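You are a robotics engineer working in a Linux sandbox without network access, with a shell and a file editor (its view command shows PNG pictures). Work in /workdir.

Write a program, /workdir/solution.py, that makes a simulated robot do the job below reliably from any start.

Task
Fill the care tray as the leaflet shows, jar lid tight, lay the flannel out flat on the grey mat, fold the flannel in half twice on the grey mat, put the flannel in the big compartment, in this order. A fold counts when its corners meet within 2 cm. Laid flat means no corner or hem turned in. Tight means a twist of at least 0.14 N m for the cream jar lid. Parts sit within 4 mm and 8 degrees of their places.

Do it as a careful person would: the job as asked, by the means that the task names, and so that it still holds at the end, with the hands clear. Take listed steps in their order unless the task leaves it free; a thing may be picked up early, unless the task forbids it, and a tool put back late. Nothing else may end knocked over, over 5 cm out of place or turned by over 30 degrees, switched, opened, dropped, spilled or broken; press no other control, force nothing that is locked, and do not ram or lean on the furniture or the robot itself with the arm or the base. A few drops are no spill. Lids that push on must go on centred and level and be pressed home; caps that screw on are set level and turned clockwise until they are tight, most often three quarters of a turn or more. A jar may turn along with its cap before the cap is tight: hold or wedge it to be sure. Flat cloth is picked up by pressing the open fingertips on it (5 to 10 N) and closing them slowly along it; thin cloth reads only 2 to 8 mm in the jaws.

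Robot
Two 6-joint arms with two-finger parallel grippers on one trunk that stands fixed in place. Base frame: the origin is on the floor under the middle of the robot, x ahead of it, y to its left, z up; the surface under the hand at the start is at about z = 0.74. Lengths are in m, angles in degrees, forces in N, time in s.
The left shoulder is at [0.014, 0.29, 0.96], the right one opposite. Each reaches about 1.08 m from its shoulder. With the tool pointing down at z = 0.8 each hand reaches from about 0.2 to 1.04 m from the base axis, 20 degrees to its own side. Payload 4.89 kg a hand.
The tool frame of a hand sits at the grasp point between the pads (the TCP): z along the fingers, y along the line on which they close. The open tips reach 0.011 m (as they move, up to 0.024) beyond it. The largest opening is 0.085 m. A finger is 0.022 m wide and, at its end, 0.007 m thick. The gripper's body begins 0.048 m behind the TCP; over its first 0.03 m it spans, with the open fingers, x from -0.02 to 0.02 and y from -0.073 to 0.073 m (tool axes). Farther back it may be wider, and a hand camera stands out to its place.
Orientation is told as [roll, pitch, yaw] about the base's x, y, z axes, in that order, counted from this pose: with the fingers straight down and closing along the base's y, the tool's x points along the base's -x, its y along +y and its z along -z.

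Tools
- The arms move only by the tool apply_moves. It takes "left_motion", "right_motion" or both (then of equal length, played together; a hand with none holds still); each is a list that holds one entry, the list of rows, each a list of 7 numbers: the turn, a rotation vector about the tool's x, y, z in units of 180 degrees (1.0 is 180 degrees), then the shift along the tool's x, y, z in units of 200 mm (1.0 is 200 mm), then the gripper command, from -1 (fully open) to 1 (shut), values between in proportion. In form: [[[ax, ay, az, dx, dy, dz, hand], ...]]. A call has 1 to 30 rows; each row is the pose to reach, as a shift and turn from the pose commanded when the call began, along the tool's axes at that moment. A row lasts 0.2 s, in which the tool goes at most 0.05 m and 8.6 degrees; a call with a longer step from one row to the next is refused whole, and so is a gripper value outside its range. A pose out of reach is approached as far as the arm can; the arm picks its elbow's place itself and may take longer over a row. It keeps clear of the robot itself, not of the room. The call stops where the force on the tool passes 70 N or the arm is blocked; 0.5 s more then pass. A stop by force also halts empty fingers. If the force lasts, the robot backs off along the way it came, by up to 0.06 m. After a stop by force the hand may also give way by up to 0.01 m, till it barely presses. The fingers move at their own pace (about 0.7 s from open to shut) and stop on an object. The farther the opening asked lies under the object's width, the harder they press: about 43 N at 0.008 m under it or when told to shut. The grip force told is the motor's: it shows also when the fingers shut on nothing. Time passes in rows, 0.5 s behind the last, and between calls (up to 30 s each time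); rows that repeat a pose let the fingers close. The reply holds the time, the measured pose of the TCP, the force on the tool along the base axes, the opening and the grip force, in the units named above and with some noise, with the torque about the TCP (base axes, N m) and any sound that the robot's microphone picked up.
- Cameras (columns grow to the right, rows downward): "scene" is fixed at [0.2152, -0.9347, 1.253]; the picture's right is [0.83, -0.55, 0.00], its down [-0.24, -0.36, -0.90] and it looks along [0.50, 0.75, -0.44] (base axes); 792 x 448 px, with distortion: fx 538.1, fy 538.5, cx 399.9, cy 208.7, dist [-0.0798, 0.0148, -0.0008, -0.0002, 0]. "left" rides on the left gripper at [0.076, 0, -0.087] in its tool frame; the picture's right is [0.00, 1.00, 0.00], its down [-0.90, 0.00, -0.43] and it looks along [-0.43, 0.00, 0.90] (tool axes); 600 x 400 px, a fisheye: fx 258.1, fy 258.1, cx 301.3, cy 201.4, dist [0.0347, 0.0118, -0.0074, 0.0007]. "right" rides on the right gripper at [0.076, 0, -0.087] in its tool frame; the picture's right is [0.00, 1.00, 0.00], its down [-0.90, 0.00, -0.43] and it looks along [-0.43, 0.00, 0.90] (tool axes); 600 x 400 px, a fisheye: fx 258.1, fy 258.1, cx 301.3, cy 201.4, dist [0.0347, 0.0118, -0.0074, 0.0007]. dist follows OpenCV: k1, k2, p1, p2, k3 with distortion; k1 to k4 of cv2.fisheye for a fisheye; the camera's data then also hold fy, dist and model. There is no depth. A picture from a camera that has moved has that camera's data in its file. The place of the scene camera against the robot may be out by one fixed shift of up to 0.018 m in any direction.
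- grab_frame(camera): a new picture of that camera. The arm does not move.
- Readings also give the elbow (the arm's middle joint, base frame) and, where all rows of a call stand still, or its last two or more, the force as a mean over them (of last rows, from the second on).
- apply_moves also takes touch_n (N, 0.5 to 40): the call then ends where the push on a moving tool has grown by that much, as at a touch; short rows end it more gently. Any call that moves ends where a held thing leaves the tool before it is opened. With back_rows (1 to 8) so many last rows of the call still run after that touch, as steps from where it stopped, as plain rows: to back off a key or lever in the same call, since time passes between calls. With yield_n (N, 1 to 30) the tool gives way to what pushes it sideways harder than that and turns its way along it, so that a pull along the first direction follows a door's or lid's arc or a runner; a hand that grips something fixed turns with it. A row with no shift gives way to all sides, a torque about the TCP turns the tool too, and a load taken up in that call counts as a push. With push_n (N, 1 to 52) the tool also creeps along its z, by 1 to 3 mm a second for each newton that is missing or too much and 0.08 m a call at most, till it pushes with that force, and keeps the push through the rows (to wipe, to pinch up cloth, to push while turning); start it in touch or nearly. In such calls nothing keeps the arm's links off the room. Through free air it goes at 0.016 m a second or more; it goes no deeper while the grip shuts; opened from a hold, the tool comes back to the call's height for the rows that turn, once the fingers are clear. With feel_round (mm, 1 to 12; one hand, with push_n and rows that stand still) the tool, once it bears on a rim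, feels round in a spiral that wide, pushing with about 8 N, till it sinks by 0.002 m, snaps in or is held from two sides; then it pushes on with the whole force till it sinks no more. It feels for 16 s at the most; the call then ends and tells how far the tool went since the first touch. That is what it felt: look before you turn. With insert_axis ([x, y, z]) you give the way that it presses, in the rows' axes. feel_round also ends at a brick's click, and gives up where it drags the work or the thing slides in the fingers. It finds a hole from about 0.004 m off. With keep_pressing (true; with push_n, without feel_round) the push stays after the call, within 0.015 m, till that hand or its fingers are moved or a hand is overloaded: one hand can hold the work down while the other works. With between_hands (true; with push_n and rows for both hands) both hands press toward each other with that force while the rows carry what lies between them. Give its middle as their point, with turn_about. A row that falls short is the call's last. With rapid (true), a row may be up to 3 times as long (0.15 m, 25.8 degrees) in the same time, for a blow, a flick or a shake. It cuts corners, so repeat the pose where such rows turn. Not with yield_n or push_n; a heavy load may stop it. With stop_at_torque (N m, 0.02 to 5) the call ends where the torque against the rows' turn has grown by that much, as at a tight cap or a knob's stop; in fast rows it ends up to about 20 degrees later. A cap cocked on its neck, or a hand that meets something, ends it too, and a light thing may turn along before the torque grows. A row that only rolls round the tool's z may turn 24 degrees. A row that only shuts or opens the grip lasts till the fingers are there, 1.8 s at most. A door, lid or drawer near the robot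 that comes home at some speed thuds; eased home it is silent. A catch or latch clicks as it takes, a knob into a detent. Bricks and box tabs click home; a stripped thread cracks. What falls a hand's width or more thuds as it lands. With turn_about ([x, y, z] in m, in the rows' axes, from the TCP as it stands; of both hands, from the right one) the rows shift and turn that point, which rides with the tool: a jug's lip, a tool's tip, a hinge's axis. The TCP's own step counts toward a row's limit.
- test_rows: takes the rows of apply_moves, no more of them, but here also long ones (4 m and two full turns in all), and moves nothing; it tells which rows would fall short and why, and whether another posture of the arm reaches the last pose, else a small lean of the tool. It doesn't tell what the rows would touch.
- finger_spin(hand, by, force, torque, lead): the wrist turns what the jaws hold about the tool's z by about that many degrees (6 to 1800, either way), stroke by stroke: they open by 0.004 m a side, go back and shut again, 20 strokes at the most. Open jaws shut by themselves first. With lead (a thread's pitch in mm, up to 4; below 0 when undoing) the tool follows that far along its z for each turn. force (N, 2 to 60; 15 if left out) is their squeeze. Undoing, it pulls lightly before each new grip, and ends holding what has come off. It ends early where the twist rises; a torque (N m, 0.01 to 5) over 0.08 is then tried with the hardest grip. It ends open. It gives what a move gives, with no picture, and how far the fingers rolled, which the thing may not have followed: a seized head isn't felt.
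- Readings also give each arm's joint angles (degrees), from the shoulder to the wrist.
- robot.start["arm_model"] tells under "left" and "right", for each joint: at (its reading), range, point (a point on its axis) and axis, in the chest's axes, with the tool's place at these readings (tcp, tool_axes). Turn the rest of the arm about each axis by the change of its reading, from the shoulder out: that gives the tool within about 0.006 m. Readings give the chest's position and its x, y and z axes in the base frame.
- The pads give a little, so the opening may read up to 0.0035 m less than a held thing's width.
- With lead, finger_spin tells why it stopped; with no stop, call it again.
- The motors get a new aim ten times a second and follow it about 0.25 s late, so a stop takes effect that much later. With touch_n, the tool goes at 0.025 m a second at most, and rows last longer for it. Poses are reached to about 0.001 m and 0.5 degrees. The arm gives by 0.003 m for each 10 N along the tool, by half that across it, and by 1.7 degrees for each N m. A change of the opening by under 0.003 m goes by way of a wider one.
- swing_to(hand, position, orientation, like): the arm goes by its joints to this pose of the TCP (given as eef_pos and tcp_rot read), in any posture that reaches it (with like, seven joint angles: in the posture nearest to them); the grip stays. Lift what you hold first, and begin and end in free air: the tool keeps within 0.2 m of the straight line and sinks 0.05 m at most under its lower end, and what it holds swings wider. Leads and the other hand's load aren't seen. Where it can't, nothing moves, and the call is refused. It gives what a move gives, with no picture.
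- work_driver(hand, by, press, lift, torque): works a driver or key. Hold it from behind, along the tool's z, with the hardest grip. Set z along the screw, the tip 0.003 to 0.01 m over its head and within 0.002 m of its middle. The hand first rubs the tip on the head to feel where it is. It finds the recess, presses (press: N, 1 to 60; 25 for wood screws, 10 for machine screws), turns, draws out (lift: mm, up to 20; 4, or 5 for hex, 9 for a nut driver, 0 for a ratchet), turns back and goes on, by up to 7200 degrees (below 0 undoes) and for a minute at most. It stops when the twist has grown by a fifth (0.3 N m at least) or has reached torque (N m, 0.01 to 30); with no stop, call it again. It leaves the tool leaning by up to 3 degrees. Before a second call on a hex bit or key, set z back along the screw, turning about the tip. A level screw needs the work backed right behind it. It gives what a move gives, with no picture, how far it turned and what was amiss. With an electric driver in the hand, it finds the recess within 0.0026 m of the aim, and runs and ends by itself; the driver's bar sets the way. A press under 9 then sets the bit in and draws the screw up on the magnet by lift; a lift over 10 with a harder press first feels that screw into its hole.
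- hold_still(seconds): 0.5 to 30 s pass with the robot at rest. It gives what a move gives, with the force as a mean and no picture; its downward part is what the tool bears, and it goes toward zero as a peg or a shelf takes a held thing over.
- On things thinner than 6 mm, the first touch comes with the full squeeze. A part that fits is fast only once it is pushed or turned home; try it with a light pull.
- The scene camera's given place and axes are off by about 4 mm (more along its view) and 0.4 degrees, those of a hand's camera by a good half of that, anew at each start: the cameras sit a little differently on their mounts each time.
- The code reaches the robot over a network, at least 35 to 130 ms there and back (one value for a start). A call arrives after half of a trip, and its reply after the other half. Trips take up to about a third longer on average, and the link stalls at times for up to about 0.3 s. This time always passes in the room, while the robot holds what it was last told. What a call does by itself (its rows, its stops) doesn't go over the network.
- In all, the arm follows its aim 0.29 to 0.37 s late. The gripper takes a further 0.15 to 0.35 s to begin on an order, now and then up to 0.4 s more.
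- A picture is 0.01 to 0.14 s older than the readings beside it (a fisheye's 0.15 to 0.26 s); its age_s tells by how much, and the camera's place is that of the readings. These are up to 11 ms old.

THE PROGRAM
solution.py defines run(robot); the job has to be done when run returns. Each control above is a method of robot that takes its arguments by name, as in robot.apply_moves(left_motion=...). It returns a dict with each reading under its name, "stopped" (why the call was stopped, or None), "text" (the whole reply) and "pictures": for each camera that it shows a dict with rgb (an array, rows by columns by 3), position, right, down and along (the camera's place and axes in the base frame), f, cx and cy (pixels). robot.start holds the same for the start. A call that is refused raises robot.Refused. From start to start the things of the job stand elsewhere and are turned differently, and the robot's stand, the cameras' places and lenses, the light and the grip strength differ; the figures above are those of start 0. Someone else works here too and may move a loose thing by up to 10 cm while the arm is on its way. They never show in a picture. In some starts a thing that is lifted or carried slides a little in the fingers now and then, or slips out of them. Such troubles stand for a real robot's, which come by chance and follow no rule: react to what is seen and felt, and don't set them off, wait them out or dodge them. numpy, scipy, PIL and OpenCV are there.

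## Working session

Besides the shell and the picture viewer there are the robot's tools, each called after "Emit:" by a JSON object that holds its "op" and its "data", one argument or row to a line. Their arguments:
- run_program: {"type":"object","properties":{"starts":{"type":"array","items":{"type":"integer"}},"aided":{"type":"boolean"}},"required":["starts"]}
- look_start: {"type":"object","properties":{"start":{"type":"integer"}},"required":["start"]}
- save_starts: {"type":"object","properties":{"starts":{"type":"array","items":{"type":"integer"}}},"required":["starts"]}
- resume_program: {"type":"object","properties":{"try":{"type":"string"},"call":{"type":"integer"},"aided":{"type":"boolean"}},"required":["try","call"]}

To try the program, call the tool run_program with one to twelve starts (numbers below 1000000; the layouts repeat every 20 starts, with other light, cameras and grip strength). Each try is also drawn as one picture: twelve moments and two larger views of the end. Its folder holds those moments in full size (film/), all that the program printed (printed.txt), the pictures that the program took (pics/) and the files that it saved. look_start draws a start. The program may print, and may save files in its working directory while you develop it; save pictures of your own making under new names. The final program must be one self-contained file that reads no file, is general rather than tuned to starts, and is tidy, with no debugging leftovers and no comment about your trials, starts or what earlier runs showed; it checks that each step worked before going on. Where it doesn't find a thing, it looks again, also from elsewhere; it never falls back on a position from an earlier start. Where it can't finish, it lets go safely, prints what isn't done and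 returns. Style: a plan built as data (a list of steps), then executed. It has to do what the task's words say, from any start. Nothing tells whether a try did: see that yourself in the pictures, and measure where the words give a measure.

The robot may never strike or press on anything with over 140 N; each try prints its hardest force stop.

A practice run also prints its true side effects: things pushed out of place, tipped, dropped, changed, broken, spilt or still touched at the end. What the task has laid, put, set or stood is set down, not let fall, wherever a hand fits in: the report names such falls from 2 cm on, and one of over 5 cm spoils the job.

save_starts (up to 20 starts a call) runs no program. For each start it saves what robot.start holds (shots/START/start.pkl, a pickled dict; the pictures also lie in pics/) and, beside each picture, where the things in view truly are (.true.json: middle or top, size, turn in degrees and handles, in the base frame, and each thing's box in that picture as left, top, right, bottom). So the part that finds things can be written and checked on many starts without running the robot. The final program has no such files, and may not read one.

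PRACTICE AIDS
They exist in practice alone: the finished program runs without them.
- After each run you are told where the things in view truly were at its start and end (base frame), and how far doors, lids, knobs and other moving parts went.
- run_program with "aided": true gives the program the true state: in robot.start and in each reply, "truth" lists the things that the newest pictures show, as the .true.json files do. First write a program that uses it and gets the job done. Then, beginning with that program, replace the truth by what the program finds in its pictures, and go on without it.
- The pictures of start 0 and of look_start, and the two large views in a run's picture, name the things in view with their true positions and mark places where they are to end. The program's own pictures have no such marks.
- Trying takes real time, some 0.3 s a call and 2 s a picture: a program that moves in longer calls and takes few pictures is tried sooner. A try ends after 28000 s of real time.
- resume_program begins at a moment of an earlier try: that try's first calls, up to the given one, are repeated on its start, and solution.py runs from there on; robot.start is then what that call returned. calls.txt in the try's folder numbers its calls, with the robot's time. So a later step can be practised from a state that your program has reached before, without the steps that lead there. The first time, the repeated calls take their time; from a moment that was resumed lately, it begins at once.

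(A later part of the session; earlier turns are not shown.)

Emit:
{"op": "run_program", "data": {
  "starts": [80,82,85,86,88,89,91,92,93,95,96,98],
  "aided": true
}}

```text
start 80: the program ran to its end; ended at 320 s after 126 calls; force stops 0; side effects: none; picture: runs/053_start80/film.png
truly, at the start (base frame, m): care tray middle [0.859, -0.38, 0.756], turned -175.0 degrees; black polish tin middle [0.532, -0.501, 0.751], turned 137.0 degrees; brown polish tin middle [0.39, -0.377, 0.751], turned -32.0 degrees; suede block middle [0.604, -0.298, 0.753], turned -93.0 degrees; horsehair brush middle [0.677, -0.524, 0.756], turned -179.0 degrees; shoe cream jar middle [0.682, -0.408, 0.762], turned 66.0 degrees; cream jar lid middle [0.658, -0.208, 0.747], turned -106.0 degrees; flannel middle [0.67, 0.299, 0.759], its own corners [[0.57, 0.282, 0.743], [0.67, 0.267, 0.741], [0.777, 0.274, 0.741], [0.64, 0.371, 0.741]], 24% lying open; grey mat top [0.628, 0.045, 0.742], turned -90.0 degrees; big compartment top [0.852, -0.308, 0.746], turned -175.0 degrees; leaflet middle [0.892, 0.071, 0.873], turned -89.0 degrees; heel block middle [0.517, -0.653, 0.754], turned -90.0 degrees; drying sachet middle [0.756, 0.475, 0.748], turned -90.0 degrees; heel trim middle [0.601, -0.653, 0.756], turned -90.0 degrees
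truly, at the end (base frame, m): care tray middle [0.859, -0.38, 0.756], turned -175.0 degrees; black polish tin middle [0.532, -0.501, 0.751], turned 137.0 degrees; brown polish tin middle [0.39, -0.377, 0.751], turned -32.0 degrees; suede block middle [0.604, -0.298, 0.753], turned -93.0 degrees; horsehair brush middle [0.677, -0.524, 0.756], turned -179.0 degrees; shoe cream jar middle [0.682, -0.408, 0.762], turned 66.0 degrees; cream jar lid middle [0.658, -0.208, 0.747], turned -106.0 degrees; flannel middle [0.849, -0.315, 0.75], its own corners [[0.777, -0.262, 0.747], [0.778, -0.26, 0.754], [0.778, -0.256, 0.751], [0.783, -0.256, 0.747]], 26% lying open; grey mat top [0.628, 0.045, 0.742], turned -90.0 degrees; big compartment top [0.852, -0.308, 0.746], turned -175.0 degrees; right blue pump middle [0.579, 0.586, 0.781], turned 180.0 degrees; left blue pump middle [0.668, 0.586, 0.781], turned 180.0 degrees; pulp toe form middle [0.756, 0.566, 0.755], turned -180.0 degrees; drying sachet middle [0.756, 0.475, 0.748], turned -90.0 degrees; leaflet middle [0.892, 0.071, 0.873], turned -89.0 degrees; heel tip middle [0.769, -0.653, 0.758], turned -90.0 degrees

start 82: the program ran to its end; ended at 372 s after 150 calls; force stops 0; side effects: none; picture: runs/053_start82/film.png
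truly, at the start (base frame, m): care tray middle [0.616, -0.1, 0.758], turned 161.0 degrees; black polish tin middle [0.573, -0.377, 0.751], turned 146.0 degrees; brown polish tin middle [0.844, -0.252, 0.751], turned 104.0 degrees; suede block middle [0.763, -0.36, 0.753], turned 151.0 degrees; horsehair brush middle [0.439, -0.371, 0.756], turned 132.0 degrees; shoe cream jar middle [0.774, -0.455, 0.762], turned -128.0 degrees; cream jar lid middle [0.693, -0.52, 0.747], turned 81.0 degrees; flannel middle [0.685, 0.362, 0.759], its own corners [[0.592, 0.398, 0.741], [0.68, 0.335, 0.741], [0.771, 0.292, 0.741], [0.693, 0.435, 0.741]], 23% lying open; grey mat top [0.678, 0.095, 0.742], turned -90.0 degrees; big compartment top [0.64, -0.032, 0.748], turned 161.0 degrees; heel trim middle [0.651, -0.603, 0.756], turned -90.0 degrees; heel lift middle [0.735, -0.603, 0.752], turned -90.0 degrees; heel tip middle [0.819, -0.603, 0.758], turned -90.0 degrees; heel block middle [0.567, -0.603, 0.754], turned -90.0 degrees; leaflet middle [0.947, 0.12, 0.873], turned -90.0 degrees
truly, at the end (base frame, m): care tray middle [0.617, -0.286, 0.756], turned 161.0 degrees; black polish tin middle [0.554, -0.471, 0.752], turned 108.0 degrees; brown polish tin middle [0.844, -0.252, 0.751], turned 104.0 degrees; suede block middle [0.763, -0.36, 0.753], turned 151.0 degrees; horsehair brush middle [0.432, -0.379, 0.756], turned 120.0 degrees; shoe cream jar middle [0.774, -0.455, 0.762], turned -128.0 degrees; cream jar lid middle [0.693, -0.52, 0.747], turned 81.0 degrees; flannel middle [0.641, -0.218, 0.752], its own corners [[0.596, -0.136, 0.747], [0.602, -0.136, 0.749], [0.6, -0.135, 0.753], [0.618, -0.146, 0.757]], 25% lying open; grey mat top [0.678, 0.095,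 0.742], turned -90.0 degrees; big compartment top [0.641, -0.218, 0.746], turned 161.0 degrees; right blue pump middle [0.629, 0.636, 0.781], turned 180.0 degrees; left blue pump middle [0.718, 0.636, 0.781], turned 180.0 degrees; heel trim middle [0.651, -0.603, 0.756], turned -90.0 degrees; pulp toe form middle [0.806, 0.616, 0.755], turned -180.0 degrees; drying sachet middle [0.806, 0.525, 0.748], turned -90.0 degrees; heel lift middle [0.735, -0.603, 0.752], turned -90.0 degrees

start 85: the program ran to its end; ended at 465 s after 174 calls; force stops 0; side effects: none; picture: runs/053_start85/film.png
truly, at the start (base frame, m): care tray middle [0.674, -0.254, 0.756], turned -99.0 degrees; black polish tin middle [0.961, -0.513, 0.751], turned -45.0 degrees; brown polish tin middle [0.74, -0.529, 0.751], turned -77.0 degrees; suede block middle [0.894, -0.427, 0.753], turned -27.0 degrees; horsehair brush middle [0.758, -0.426, 0.756], turned -171.0 degrees; shoe cream jar middle [0.956, -0.366, 0.762], turned -9.0 degrees; cream jar lid middle [0.631, -0.463, 0.747], turned -158.0 degrees; flannel middle [0.797, 0.316, 0.754], its own corners [[0.697, 0.268, 0.741], [0.805, 0.264, 0.741], [0.912, 0.301, 0.741], [0.788, 0.404, 0.743]], 33% lying open; grey mat top [0.778, 0.045, 0.742], turned -90.0 degrees; big compartment top [0.603, -0.242, 0.746], turned -99.0 degrees; heel block middle [0.667, -0.653, 0.754], turned -90.0 degrees
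truly, at the end (base frame, m): care tray middle [0.674, -0.254, 0.756], turned -99.0 degrees; black polish tin middle [0.961, -0.513, 0.751], turned -45.0 degrees; brown polish tin middle [0.74, -0.529, 0.751], turned -77.0 degrees; suede block middle [0.894, -0.427, 0.753], turned -27.0 degrees; horsehair brush middle [0.758, -0.426, 0.756], turned -171.0 degrees; shoe cream jar middle [0.956, -0.366, 0.762], turned -9.0 degrees; cream jar lid middle [0.631, -0.463, 0.747], turned -158.0 degrees; flannel middle [0.758, 0.046, 0.744], its own corners [[0.623, 0.176, 0.747], [0.647, -0.069, 0.746], [0.887, -0.087, 0.747], [0.881, 0.178, 0.755]], 96% lying open; grey mat top [0.778, 0.045, 0.742], turned -90.0 degrees; big compartment top [0.603, -0.242, 0.746], turned -99.0 degrees; right blue pump middle [0.729, 0.586, 0.781], turned 180.0 degrees; heel block middle [0.667, -0.653, 0.754], turned -90.0 degrees; heel trim middle [0.751, -0.653, 0.756], turned -90.0 degrees; left blue pump middle [0.818, 0.586, 0.781], turned 180.0 degrees

start 86: the program ran to its end; ended at 336 s after 133 calls; force stops 0; side effects: none; picture: runs/053_start86/film.png
truly, at the start (base frame, m): care tray middle [0.648, -0.305, 0.756], turned -90.0 degrees; black polish tin middle [0.65, -0.553, 0.751], turned -160.0 degrees; brown polish tin middle [0.491, -0.607, 0.751], turned 75.0 degrees; suede block middle [0.509, -0.496, 0.753], turned 22.0 degrees; horsehair brush middle [0.621, -0.475, 0.756], turned 12.0 degrees; shoe cream jar middle [0.887, -0.401, 0.762], turned 19.0 degrees; cream jar lid middle [0.359, -0.337, 0.747], turned 45.0 degrees; flannel middle [0.586, 0.249, 0.756], its own corners [[0.46, 0.221, 0.741], [0.575, 0.203, 0.741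], [0.696, 0.224, 0.741], [0.538, 0.331, 0.741]], 33% lying open; grey mat top [0.628, -0.005, 0.742], turned -90.0 degrees; big compartment top [0.576, -0.305, 0.746], turned -90.0 degrees; heel block middle [0.517, -0.703, 0.754], turned -90.0 degrees; heel trim middle [0.601, -0.703, 0.756], turned -90.0 degrees; heel lift middle [0.685, -0.703, 0.752], turned -90.0 degrees; steel shank middle [0.568, -0.781, 0.772], turned -90.0 degrees; leaflet middle [0.897, 0.02, 0.873], turned -90.0 degrees; heel tip middle [0.769, -0.703, 0.758], turned -90.0 degrees
truly, at the end (base frame, m): care tray middle [0.648, -0.305, 0.756], turned -90.0 degrees; black polish tin middle [0.65, -0.553, 0.751], turned -160.0 degrees; brown polish tin middle [0.491, -0.607, 0.751], turned 75.0 degrees; suede block middle [0.509, -0.496, 0.753], turned 22.0 degrees; horsehair brush middle [0.621, -0.475, 0.756], turned 12.0 degrees; shoe cream jar middle [0.887, -0.401, 0.762], turned 19.0 degrees; cream jar lid middle [0.359, -0.337, 0.747], turned 45.0 degrees; flannel middle [0.573, -0.301, 0.751], its own corners [[0.511, -0.234, 0.756], [0.522, -0.248, 0.75], [0.51, -0.237, 0.747], [0.51, -0.245, 0.756]], 25% lying open; grey mat top [0.628, -0.005, 0.742], turned -90.0 degrees; big compartment top [0.576, -0.305, 0.746], turned -90.0 degrees; right blue pump middle [0.579, 0.537, 0.781], turned -180.0 degrees; left blue pump middle [0.668, 0.537, 0.781], turned -180.0 degrees; pulp toe form middle [0.756, 0.516, 0.755], turned -180.0 degrees; drying sachet middle [0.756, 0.425, 0.748], turned -90.0 degrees; pulp toe form middle [0.756, 0.616, 0.755], turned -180.0 degrees; shoe stick middle [0.822, 0.515, 0.759], turned -180.0 degrees

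start 88: the program ran to its end; ended at 542 s after 204 calls; force stops 0; side effects: none; picture: runs/053_start88/film.png
truly, at the start (base frame, m): care tray middle [0.648, -0.155, 0.756], turned -90.0 degrees; black polish tin middle [0.351, -0.261, 0.751], turned 175.0 degrees; brown polish tin middle [0.476, -0.451, 0.751], turned 13.0 degrees; suede block middle [0.907, -0.282, 0.753], turned -49.0 degrees; horsehair brush middle [0.481, -0.357, 0.756], turned -178.0 degrees; shoe cream jar middle [0.652, -0.329, 0.762], turned 5.0 degrees; cream jar lid middle [0.625, -0.42, 0.747], turned 41.0 degrees; flannel middle [0.603, 0.386, 0.759], its own corners [[0.502, 0.413, 0.741], [0.597, 0.354, 0.741], [0.683, 0.308, 0.743], [0.634, 0.463, 0.741]], 26% lying open; grey mat top [0.628, 0.145, 0.742], turned -90.0 degrees; big compartment top [0.576, -0.155, 0.746], turned -90.0 degrees; leaflet middle [0.897, 0.17, 0.873], turned -90.0 degrees
truly, at the end (base frame, m): care tray middle [0.648, -0.155, 0.756], turned -90.0 degrees; black polish tin middle [0.351, -0.261, 0.751], turned 175.0 degrees; brown polish tin middle [0.476, -0.451, 0.751], turned 13.0 degrees; suede block middle [0.907, -0.282, 0.753], turned -49.0 degrees; horsehair brush middle [0.481, -0.357, 0.756], turned -178.0 degrees; shoe cream jar middle [0.652, -0.329, 0.762], turned 5.0 degrees; cream jar lid middle [0.625, -0.42, 0.747], turned 41.0 degrees; flannel middle [0.586, 0.128, 0.747], its own corners [[0.636, 0.206, 0.747], [0.62, 0.204, 0.743], [0.621, 0.209, 0.751], [0.624, 0.212, 0.745]], 27% lying open; grey mat top [0.628, 0.145, 0.742], turned -90.0 degrees; big compartment top [0.576, -0.155, 0.746], turned -90.0 degrees; right blue pump middle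 [0.579, 0.686, 0.781], turned 180.0 degrees; left blue pump middle [0.668, 0.686, 0.781], turned 180.0 degrees; heel block middle [0.517, -0.553, 0.754], turned -90.0 degrees; heel trim middle [0.601, -0.553, 0.756], turned -90.0 degrees; pulp toe form middle [0.756, 0.666, 0.755], turned -180.0 degrees; drying sachet middle [0.756, 0.575, 0.748], turned -90.0 degrees

start 89: the program ran to its end; ended at 317 s after 128 calls; force stops 0; side effects: none; picture: runs/053_start89/film.png
truly, at the start (base frame, m): care tray middle [0.584, -0.174, 0.757], turned -104.0 degrees; black polish tin middle [0.58, -0.403, 0.751], turned 137.0 degrees; brown polish tin middle [0.718, -0.366, 0.751], turned -75.0 degrees; suede block middle [0.424, -0.372, 0.753], turned 164.0 degrees; horsehair brush middle [0.818, -0.432, 0.756], turned 7.0 degrees; shoe cream jar middle [0.948, -0.258, 0.762], turned -117.0 degrees; cream jar lid middle [0.684, -0.502, 0.747], turned 138.0 degrees; flannel middle [0.68, 0.371, 0.757], its own corners [[0.572, 0.4, 0.741], [0.665, 0.345, 0.741], [0.775, 0.317, 0.741], [0.681, 0.459, 0.742]], 26% lying open; grey mat top [0.678, 0.095, 0.742], turned -90.0 degrees; big compartment top [0.514, -0.157, 0.747], turned -104.0 degrees; heel trim middle [0.651, -0.603, 0.756], turned -90.0 degrees; heel block middle [0.567, -0.603, 0.754], turned -90.0 degrees; heel lift middle [0.735, -0.603, 0.752], turned -90.0 degrees; heel tip middle [0.819, -0.603, 0.758], turned -90.0 degrees; steel shank middle [0.618, -0.681, 0.772], turned -90.0 degrees; leaflet middle [0.947, 0.12, 0.873], turned -90.0 degrees
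truly, at the end (base frame, m): care tray middle [0.583, -0.231, 0.756], turned -105.0 degrees; black polish tin middle [0.58, -0.403, 0.751], turned 137.0 degrees; brown polish tin middle [0.715, -0.393, 0.751], turned -79.0 degrees; suede block middle [0.424, -0.372, 0.753], turned 164.0 degrees; horsehair brush middle [0.818, -0.432, 0.756], turned 7.0 degrees; shoe cream jar middle [0.948, -0.258, 0.762], turned -117.0 degrees; cream jar lid middle [0.684, -0.502, 0.747], turned 138.0 degrees; flannel middle [0.513, -0.212, 0.751], its own corners [[0.472, -0.133, 0.747], [0.477, -0.129, 0.747], [0.475, -0.126, 0.753], [0.47, -0.139, 0.754]], 25% lying open; grey mat top [0.678, 0.095, 0.742], turned -90.0 degrees; big compartment top [0.513, -0.213, 0.746], turned -105.0 degrees; right blue pump middle [0.629, 0.637, 0.781], turned -180.0 degrees; left blue pump middle [0.718, 0.637, 0.781], turned -180.0 degrees; heel block middle [0.567, -0.603, 0.754], turned -90.0 degrees; pulp toe form middle [0.806, 0.616, 0.755], turned -180.0 degrees; drying sachet middle [0.806, 0.525, 0.748], turned -90.0 degrees; heel trim middle [0.651, -0.603, 0.756], turned -90.0 degrees

start 91: the program ran to its end; ended at 522 s after 197 calls; force stops 0; side effects: none; picture: runs/053_start91/film.png
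truly, at the start (base frame, m): care tray middle [0.645, -0.089, 0.758], turned -167.0 degrees; black polish tin middle [0.633, -0.447, 0.751], turned -22.0 degrees; brown polish tin middle [0.376, -0.373, 0.751], turned 9.0 degrees; suede block middle [0.438, -0.197, 0.753], turned 53.0 degrees; horsehair brush middle [0.721, -0.348, 0.756], turned -29.0 degrees; shoe cream jar middle [0.917, -0.173, 0.762], turned 164.0 degrees; cream jar lid middle [0.335, -0.196, 0.747], turned 88.0 degrees; flannel middle [0.668, 0.435, 0.757], its own corners [[0.587, 0.471, 0.747], [0.66, 0.403, 0.741], [0.764, 0.38, 0.741], [0.705, 0.507, 0.741]], 24% lying open; grey mat top [0.628, 0.145, 0.742], turned -90.0 degrees; big compartment top [0.629, -0.019, 0.748], turned -167.0 degrees; leaflet middle [0.902, 0.153, 0.873], turned -90.0 degrees; drying sachet middle [0.756, 0.575, 0.748], turned -90.0 degrees
truly, at the end (base frame, m): care tray middle [0.638, -0.232, 0.756], turned -169.0 degrees; black polish tin middle [0.633, -0.447, 0.751], turned -22.0 degrees; brown polish tin middle [0.376, -0.373, 0.751], turned 9.0 degrees; suede block middle [0.438, -0.197, 0.753], turned 53.0 degrees; horsehair brush middle [0.728, -0.403, 0.756], turned 11.0 degrees; shoe cream jar middle [0.917, -0.173, 0.762], turned 164.0 degrees; cream jar lid middle [0.335, -0.196, 0.747], turned 88.0 degrees; flannel middle [0.588, 0.176, 0.744], its own corners [[0.572, -0.01, 0.743], [0.416, 0.188, 0.741], [0.599, 0.36, 0.741], [0.773, 0.161, 0.752]], 98% lying open; grey mat top [0.628, 0.145, 0.742], turned -90.0 degrees; big compartment top [0.624, -0.161, 0.746], turned -169.0 degrees; right blue pump middle [0.579, 0.686, 0.781], turned 180.0 degrees; left blue pump middle [0.668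, 0.686, 0.781], turned 180.0 degrees; heel block middle [0.517, -0.553, 0.754], turned -90.0 degrees; heel trim middle [0.601, -0.553, 0.756], turned -90.0 degrees; pulp toe form middle [0.756, 0.666, 0.755], turned -180.0 degrees; drying sachet middle [0.756, 0.575, 0.748], turned -90.0 degrees

start 92: the program ran to its end; ended at 495 s after 182 calls; force stops 0; side effects: none; picture: runs/053_start92/film.png
truly, at the start (base frame, m): care tray middle [0.798, -0.205, 0.756], turned -90.0 degrees; black polish tin middle [0.767, -0.367, 0.751], turned 158.0 degrees; brown polish tin middle [0.521, -0.3, 0.751], turned 127.0 degrees; suede block middle [0.988, -0.432, 0.753], turned 141.0 degrees; horsehair brush middle [0.594, -0.515, 0.756], turned -163.0 degrees; shoe cream jar middle [0.878, -0.419, 0.762], turned -119.0 degrees; cream jar lid middle [0.931, -0.504, 0.747], turned -144.0 degrees; flannel middle [0.772, 0.358, 0.758], its own corners [[0.678, 0.367, 0.741], [0.777, 0.324, 0.741], [0.867, 0.306, 0.741], [0.765, 0.424, 0.742]], 26% lying open; grey mat top [0.778, 0.095, 0.742], turned -90.0 degrees; big compartment top [0.726, -0.205, 0.746], turned -90.0 degrees; leaflet middle [1.047, 0.12, 0.873], turned -90.0 degrees; heel block middle [0.667, -0.603, 0.754], turned -90.0 degrees
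truly, at the end (base frame, m): care tray middle [0.798, -0.205, 0.756], turned -90.0 degrees; black polish tin middle [0.767, -0.367, 0.751], turned 158.0 degrees; brown polish tin middle [0.521, -0.3, 0.751], turned 127.0 degrees; suede block middle [0.988, -0.432, 0.753], turned 141.0 degrees; horsehair brush middle [0.594, -0.515, 0.756], turned -163.0 degrees; shoe cream jar middle [0.878, -0.419, 0.762], turned -119.0 degrees; cream jar lid middle [0.931, -0.504, 0.747], turned -144.0 degrees; flannel middle [0.738, 0.08, 0.75], its own corners [[0.779, 0.165, 0.746], [0.769, 0.155, 0.754], [0.771, 0.146, 0.743], [0.777, 0.16, 0.746]], 26% lying open; grey mat top [0.778, 0.095, 0.742], turned -90.0 degrees; big compartment top [0.726, -0.205, 0.746], turned -90.0 degrees; right blue pump middle [0.729, 0.637, 0.781], turned -180.0 degrees; heel block middle [0.667, -0.603, 0.754], turned -90.0 degrees; left blue pump middle [0.818, 0.637, 0.781], turned -180.0 degrees; heel trim middle [0.751, -0.603, 0.756], turned -90.0 degrees

start 93: the program ran to its end; ended at 441 s after 171 calls; force stops 0; side effects: none; picture: runs/053_start93/film.png
truly, at the start (base frame, m): care tray middle [0.6, -0.192, 0.758], turned -179.0 degrees; black polish tin middle [0.468, -0.418, 0.751], turned -2.0 degrees; brown polish tin middle [0.605, -0.572, 0.751], turned -69.0 degrees; suede block middle [0.855, -0.481, 0.753], turned 122.0 degrees; horsehair brush middle [0.34, -0.486, 0.756], turned 97.0 degrees; shoe cream jar middle [0.363, -0.271, 0.762], turned 12.0 degrees; cream jar lid middle [0.848, -0.35, 0.747], turned -7.0 degrees; flannel middle [0.593, 0.267, 0.757], its own corners [[0.487, 0.288, 0.746], [0.58, 0.233, 0.741], [0.673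, 0.193, 0.741], [0.605, 0.34, 0.742]], 25% lying open; grey mat top [0.628, -0.005, 0.742], turned -90.0 degrees; big compartment top [0.599, -0.12, 0.749], turned -179.0 degrees
truly, at the end (base frame, m): care tray middle [0.595, -0.363, 0.756], turned 179.0 degrees; black polish tin middle [0.468, -0.418, 0.751], turned -2.0 degrees; brown polish tin middle [0.605, -0.572, 0.751], turned -69.0 degrees; suede block middle [0.855, -0.481, 0.753], turned 122.0 degrees; horsehair brush middle [0.34, -0.486, 0.756], turned 97.0 degrees; shoe cream jar middle [0.363, -0.271, 0.762], turned 12.0 degrees; cream jar lid middle [0.848, -0.35, 0.747], turned -7.0 degrees; flannel middle [0.615, 0.001, 0.744], its own corners [[0.482, -0.134, 0.743], [0.735, -0.119, 0.743], [0.746, 0.136, 0.745], [0.482, 0.133, 0.745]], 98% lying open; grey mat top [0.628, -0.005, 0.742], turned -90.0 degrees; big compartment top [0.596, -0.291, 0.746], turned 179.0 degrees; right blue pump middle [0.579, 0.536, 0.781], turned 180.0 degrees; left blue pump middle [0.668, 0.536, 0.781], turned 180.0 degrees; heel block middle [0.517, -0.703, 0.754], turned -90.0 degrees; heel trim middle [0.601, -0.703, 0.756], turned -90.0 degrees; pulp toe form middle [0.756, 0.516, 0.755], turned -180.0 degrees; drying sachet middle [0.756, 0.425, 0.748], turned -90.0 degrees

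start 95: the program ran to its end; ended at 466 s after 172 calls; force stops 0; side effects: none; picture: runs/053_start95/film.png
truly, at the start (base frame, m): care tray middle [0.704, -0.166, 0.756], turned -91.0 degrees; black polish tin middle [0.621, -0.421, 0.751], turned -35.0 degrees; brown polish tin middle [0.346, -0.308, 0.751], turned -13.0 degrees; suede block middle [0.809, -0.439, 0.753], turned -7.0 degrees; horsehair brush middle [0.422, -0.203, 0.756], turned 56.0 degrees; shoe cream jar middle [0.686, -0.311, 0.762], turned 42.0 degrees; cream jar lid middle [0.472, -0.3, 0.747], turned 64.0 degrees; flannel middle [0.693, 0.438, 0.757], its own corners [[0.594, 0.442, 0.742], [0.685, 0.391, 0.741], [0.789, 0.385, 0.741], [0.716, 0.522, 0.741]], 27% lying open; grey mat top [0.678, 0.145, 0.742], turned -90.0 degrees; big compartment top [0.632, -0.165, 0.746], turned -91.0 degrees; leaflet middle [0.942, 0.18, 0.873], turned -89.0 degrees; drying sachet middle [0.806, 0.575, 0.748], turned -90.0 degrees
truly, at the end (base frame, m): care tray middle [0.704, -0.166, 0.756], turned -91.0 degrees; black polish tin middle [0.621, -0.421, 0.751], turned -35.0 degrees; brown polish tin middle [0.346, -0.308, 0.751], turned -13.0 degrees; suede block middle [0.809, -0.439, 0.753], turned -7.0 degrees; horsehair brush middle [0.422, -0.203, 0.756], turned 56.0 degrees; shoe cream jar middle [0.686, -0.311, 0.762], turned 42.0 degrees; cream jar lid middle [0.472, -0.3, 0.747], turned 64.0 degrees; flannel middle [0.654, 0.149, 0.745], its own corners [[0.775, 0.009, 0.743], [0.524, 0.037, 0.747], [0.532, 0.289, 0.743], [0.769, 0.249, 0.755]], 93% lying open; grey mat top [0.678, 0.145, 0.742], turned -90.0 degrees; big compartment top [0.632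, -0.165, 0.746], turned -91.0 degrees; right blue pump middle [0.629, 0.686, 0.781], turned 180.0 degrees; heel block middle [0.567, -0.553, 0.754], turned -90.0 degrees; left blue pump middle [0.718, 0.686, 0.781], turned 180.0 degrees; heel trim middle [0.651, -0.553, 0.756], turned -90.0 degrees; steel shank middle [0.617, -0.631, 0.772], turned -90.0 degrees; pulp toe form middle [0.806, 0.666, 0.755], turned -180.0 degrees

start 96: the program ran to its end; ended at 305 s after 118 calls; force stops 0; side effects: none; picture: runs/053_start96/film.png
truly, at the start (base frame, m): care tray middle [0.764, -0.134, 0.756], turned 84.0 degrees; black polish tin middle [0.336, -0.198, 0.751], turned -124.0 degrees; brown polish tin middle [0.438, -0.337, 0.751], turned -111.0 degrees; suede block middle [0.744, -0.427, 0.753], turned 89.0 degrees; horsehair brush middle [0.548, -0.401, 0.756], turned -162.0 degrees; shoe cream jar middle [0.789, -0.296, 0.762], turned -113.0 degrees; cream jar lid middle [0.695, -0.333, 0.747], turned -158.0 degrees; flannel middle [0.585, 0.481, 0.758], its own corners [[0.491, 0.512, 0.742], [0.573, 0.441, 0.741], [0.653, 0.405, 0.744], [0.627, 0.55, 0.741]], 26% lying open; grey mat top [0.628, 0.195, 0.742], turned -90.0 degrees; big compartment top [0.836, -0.142, 0.746], turned 84.0 degrees; leaflet middle [0.897, 0.221, 0.873], turned -91.0 degrees; drying sachet middle [0.756, 0.625, 0.748], turned -90.0 degrees; heel trim middle [0.601, -0.503, 0.756], turned -90.0 degrees; heel lift middle [0.685, -0.503, 0.752], turned -90.0 degrees; heel block middle [0.517, -0.503, 0.754], turned -90.0 degrees; heel tip middle [0.769, -0.503, 0.758], turned -90.0 degrees
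truly, at the end (base frame, m): care tray middle [0.764, -0.134, 0.756], turned 84.0 degrees; black polish tin middle [0.336, -0.198, 0.751], turned -124.0 degrees; brown polish tin middle [0.438, -0.337, 0.751], turned -111.0 degrees; suede block middle [0.744, -0.427, 0.753], turned 89.0 degrees; horsehair brush middle [0.548, -0.401, 0.756], turned -162.0 degrees; shoe cream jar middle [0.789, -0.296, 0.762], turned -113.0 degrees; cream jar lid middle [0.695, -0.333, 0.747], turned -158.0 degrees; flannel middle [0.834, -0.145, 0.751], its own corners [[0.777, -0.07, 0.752], [0.774, -0.086, 0.758], [0.776, -0.078, 0.747], [0.777, -0.072, 0.747]], 26% lying open; grey mat top [0.628, 0.195, 0.742], turned -90.0 degrees; big compartment top [0.836, -0.142, 0.746], turned 84.0 degrees; right blue pump middle [0.579, 0.737, 0.781], turned -180.0 degrees; left blue pump middle [0.668, 0.737, 0.781], turned -180.0 degrees; leaflet middle [0.897, 0.221, 0.873], turned -91.0 degrees; pulp toe form middle [0.756, 0.716, 0.755], turned -180.0 degrees; drying sachet middle [0.756, 0.625, 0.748], turned -90.0 degrees; pulp toe form middle [0.756, 0.816, 0.755], turned -180.0 degrees

start 98: the program ran to its end; ended at 393 s after 151 calls; force stops 0; side effects: none; picture: runs/053_start98/film.png
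truly, at the start (base frame, m): care tray middle [0.698, -0.255, 0.756], turned -90.0 degrees; black polish tin middle [0.442, -0.33, 0.751], turned 129.0 degrees; brown polish tin middle [0.471, -0.478, 0.751], turned 80.0 degrees; suede block middle [0.901, -0.528, 0.753], turned 121.0 degrees; horsehair brush middle [0.663, -0.436, 0.756], turned 169.0 degrees; shoe cream jar middle [0.931, -0.319, 0.762], turned -36.0 degrees; cream jar lid middle [0.756, -0.567, 0.747], turned 57.0 degrees; flannel middle [0.717, 0.319, 0.757], its own corners [[0.613, 0.337, 0.743], [0.708, 0.294, 0.741], [0.802, 0.247, 0.741], [0.726, 0.395, 0.741]], 26% lying open; grey mat top [0.678, 0.045, 0.742], turned -90.0 degrees; big compartment top [0.626, -0.255, 0.746], turned -90.0 degrees; heel trim middle [0.651, -0.653, 0.756], turned -90.0 degrees; heel lift middle [0.735, -0.653, 0.752], turned -90.0 degrees; heel block middle [0.567, -0.653, 0.754], turned -90.0 degrees; heel tip middle [0.819, -0.653, 0.758], turned -90.0 degrees; leaflet middle [0.944, 0.074, 0.873], turned -90.0 degrees; steel shank middle [0.617, -0.731, 0.772], turned -90.0 degrees
truly, at the end (base frame, m): care tray middle [0.698, -0.255, 0.756], turned -90.0 degrees; black polish tin middle [0.442, -0.33, 0.751], turned 129.0 degrees; brown polish tin middle [0.471, -0.478, 0.751], turned 80.0 degrees; suede block middle [0.901, -0.528, 0.753], turned 121.0 degrees; horsehair brush middle [0.663, -0.436, 0.756], turned 169.0 degrees; shoe cream jar middle [0.931, -0.319, 0.762], turned -36.0 degrees; cream jar lid middle [0.756, -0.567, 0.747], turned 57.0 degrees; flannel middle [0.627, -0.26, 0.752], its own corners [[0.556, -0.198, 0.749], [0.561, -0.202, 0.747], [0.569, -0.199, 0.772],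 [0.579, -0.196, 0.765]], 25% lying open; grey mat top [0.678, 0.045, 0.742], turned -90.0 degrees; big compartment top [0.626, -0.255, 0.746], turned -90.0 degrees; right blue pump middle [0.629, 0.586, 0.781], turned 180.0 degrees; left blue pump middle [0.718, 0.586, 0.781], turned 180.0 degrees; pulp toe form middle [0.806, 0.566, 0.755], turned -180.0 degrees; drying sachet middle [0.806, 0.475, 0.748], turned -90.0 degrees; heel trim middle [0.651, -0.653, 0.756], turned -90.0 degrees; leaflet middle [0.944, 0.074, 0.873], turned -90.0 degrees
```

```bash
cd /workdir && python3 dev/story.py 053 | cut -c1-260; python3 dev/an5.py 053; python3 dev/an6.py 053
```

```text
80 
    CYCLE .25(inf) .38(6.5)R+ .59(1.2)N- 1.03(iron1,3,2,4k-10) 1.05(iron0,3,0,2k5) [FLAT s1.05 o1.00] w2.4,2.3 [[-132,1,2],[132,0,0],[135,-1,-1],[-134,0,1]][267.0,134.0] [fold1 s0.54 o0.51 gap 1 3] (under0.00) w2.9,2.5 [[-8,5,-2],[0,0,3],[5,0,0],[3,-6,-2]][136
82 
    CYCLE .23(inf) .44(6.1)R+ .38(3.3)R+ .92(0.8)N- 1.00(iron1,4,10,6k-8) 1.04(iron0,1,3,2k5) [FLAT s1.05 o1.00] w2.2,2.1 [[-134,0,-1],[-133,0,-3],[137,0,-1],[130,0,4]][266.0,133.0] [fold1 s0.53 o0.51 gap 2 8] (under0.00) w4.2,2.9 [[-6,4,-4],[2,-2,-3],[3,2,0],
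85 
    CYCLE .35(15.5) .49(4.9)R+ .60(1.6)N- 1.03(iron2,2,5,12k-18) 1.04(iron0,3,3,12rk4) 1.03(iron1,3,3,7k4) [FLAT s1.04 o0.98] w2.2,2.3 [[131,1,-3],[-126,-9,-1],[-134,4,4],[130,4,-1]][267.0,134.0] [fold1 s0.53 o0.51 gap 3 15] (under0.00) w3.2,2.4 [[7,5,2],[-3,-
    TROUBLE the second fold is not neat 
    CYCLE .43(3.3)R+ .92(1.9)N- 
    TROUBLE the flannel does not lie flat
86 
    CYCLE .34(15.7) .41(6.4)R+ .76(0.4)N- 1.04(iron1,4,3,12k-7) 1.05(iron0,2,2,12rk0) [FLAT s1.04 o1.00] w2.4,2.6 [[132,2,-3],[-126,-9,0],[-136,3,4],[130,4,-2]][265.0,134.0] [fold1 s0.53 o0.51 gap 2 15] (under0.00) w3.6,3.3 [[9,2,1],[-6,-9,-2],[-5,5,-4],[3,3,4
88 
    CYCLE .27(inf) .37(5.8)R+ .76(1.8)R+ .97(1.2)N- 1.01(iron2,0,5,2k-11) .99(iron2,5,0,1k10) 1.02(iron3,13r,0,0k-1) 1.01(iron1,11,2,1k1) 1.02(iron0,9,0,2k1) 1.03(1.1)N+ 1.04(iron1,4,1,3k8) 1.05(iron2,0,3,1k-5) [FLAT s1.06 o1.00] w2.8,2.5 [[-136,-2,-2],[-131,0
    TROUBLE the second fold is not neat
89 
    CYCLE .27(inf) .37(3.3)R+ .99(0.5)N- 1.04(iron2,4,3,6k-2) [FLAT s1.05 o1.00] w2.3,2.0 [[-135,3,3],[-127,-8,0],[131,1,-3],[131,4,1]][269.0,133.0] [fold1 s0.54 o0.51 gap 4 13] (under0.00) w2.7,2.6 [[-7,3,-3],[2,-4,-3],[3,2,2],[1,-1,6]][137.0,134.0] [fold2 s0
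91 
    CYCLE .25(inf) .31(6.4)R+ .42(4.0)R+ 1.02(1.2)N- 1.03(iron10,0,2,0k5) 1.04(iron10r,1,0,1k-3) 1.04(iron12,0,0,1k-7) 1.04(0.9)N+ 1.04(iron11,2,0,1k0) 1.04(iron7,2,1,1k0) 1.04(iron9r,1,0,1k-3) 1.04(iron10,3,1,1k-7) 1.04(1.9)N-T 
    TROUBLE the flannel does not lie flat
92 
    CYCLE .26(inf) .36(3.4)R+ .51(2.1)R+ .88(0.5)N- .99(iron15,8,3,11k5) .99(iron14r,5,6,1k-6) 1.01(iron8,6,0,0k-1) 1.01(0.8)N+ 1.02(iron5,4,1,2k-10) 1.03(iron0,6,1,1k9) [FLAT s1.04 o0.98] w1.9,2.1 [[137,-4,-3],[126,-1,5],[-132,3,3],[-131,2,-3]][267.0,131.0] [
    TROUBLE the second fold is not neat
93 
    CYCLE .25(inf) .43(5.7)R+ .95(0.7)N- 1.03(iron2,4,1,9k-10) 1.04(iron1,2,3,9rk4) 1.05(iron0,1,0,10k1) 1.05(1.7)N+ 1.05(iron1,3,0,11k0) 1.05(iron2,1,3,11rk1) 1.05(iron1,0,2,9k3) 1.05(0.6)N- 
    TROUBLE the flannel does not lie flat
95 
    CYCLE .28(inf) .48(3.4) again:rR+ .91(1.0)N- 1.00(3.2)N+ .95(2.5)N- .95(4.3)xshort .35(7.0)R+ .48(6.9)R+ .47(4.9) again:rxslip .46(5.4)R+ .97(2.8)N- 
    TROUBLE the flannel does not lie flat
96 
    CYCLE .26(inf) .34(5.8)R+ .81(0.8)N- 1.03(iron2,4,3,3k-12) [FLAT s1.05 o1.00] w2.0,2.4 [[135,0,-3],[132,0,4],[-133,1,0],[-134,-1,0]][268.0,133.0] [fold1 s0.53 o0.51 gap 2 7] (under0.00) w2.7,2.0 [[6,3,1],[-3,2,7],[-6,-2,-4],[3,-3,-4]][138.0,135.0] [fold2 s
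98 
    CYCLE .26(inf) .30(6.2) .49(3.1) again:rxslip .48(8.0)R+ .98(0.6)N- 1.03(iron4,4,4,3k4) 1.02(iron1,2,3,0k-7) [FLAT s1.03 o0.97] w2.2,1.9 [[-135,2,-7],[-131,3,-6],[133,4,10],[133,-8,1]][268.0,132.0] [fold1 s0.53 o0.50 gap 3 14] (under0.00) w2.3,2.7 [[4,3,-7
053:80   skew   4   2  a   3  -1 b  -1  -1 | off in   1 out   1 w 2.9 2.5 along   -8    3    5   -0 lat    5   -6    0    0 z  1  1  3  6 gap 15
053:82   skew   6   1  a   7   1 b  -1  -0 | off in  -2 out   2 w 4.2 2.9 along   -6    2    3    0 lat    4   -2    2   -4 z  1  2  5 13 gap 15
053:85   skew   2  11  a   1   8 b  -3 -13 | off in  -4 out   0 w 3.2 3.0 along   -7   -3    7    2 lat    7  -12    5   -1 z  1  1  6 10 gap 19
053:86   skew   5  15  a   2   9 b  -2 -12 | off in  -4 out   1 w 4.0 4.7 along   -5   -7    9    3 lat    5   -9    1    2 z  1  3  6  9 gap 18
053:88   skew   0  -1  a  -0  -5 b  -1  -1 | off in   3 out   0 w 3.2 2.4 along   -6   10    0   -4 lat   -2   -5    4    3 z  1  5  3  9 gap 16
053:89   skew   3  10  a   0   8 b  -2 -10 | off in  -4 out   0 w 2.7 2.9 along   -7    2    3    1 lat    3   -4    2   -1 z  1  1  6 10 gap 12
053:92   skew  13   5  a  11   1 b  -3  -1 | off in   0 out   6 w 2.9 1.5 along   -6    4    8   -5 lat   -9    2    6    0 z  1  4  4 12 gap 20
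053:96   skew   1  -2  a   2  -2 b   0  -2 | off in   2 out   2 w 3.2 4.6 along   -6    3    6   -3 lat   -2   -3    3    2 z  1  1  6 12 gap 13
053:98   skew  -6  -4  a  -0  -4 b -12  -1 | off in   4 out   2 w 5.5 2.7 along   -7    4    2    1 lat    4    2   -6   -1 z  2  3 15 20 gap 20
053:80   w 4.0 gap  15->  9 d_along    5   -1   -3   -1  d_lat   -3    2    0    1  z   0   0   4   7 
053:82   w 3.3 gap  15-> 26 d_along    5   -1   -1   -3  d_lat    5    5    3  -12  z   0   2   6  10 
053:86   w 4.5 gap  18-> 18 d_along    9   -1   -2   -7  d_lat   -2    0    1    1  z   0   3   9   9 
053:89   w 4.7 gap  12-> 14 d_along    5    1    2   -9  d_lat   -2    1   -2    3  z   0   0   6   7 
053:96   w 4.0 gap  13-> 18 d_along    2    4    1   -7  d_lat    3    2   -3   -1  z   0   0   5  11 
053:98   w 5.4 gap  20-> 28 d_along    4   -3    0   -2  d_lat    1    8   -7   -2  z   0   2  18  25 
```

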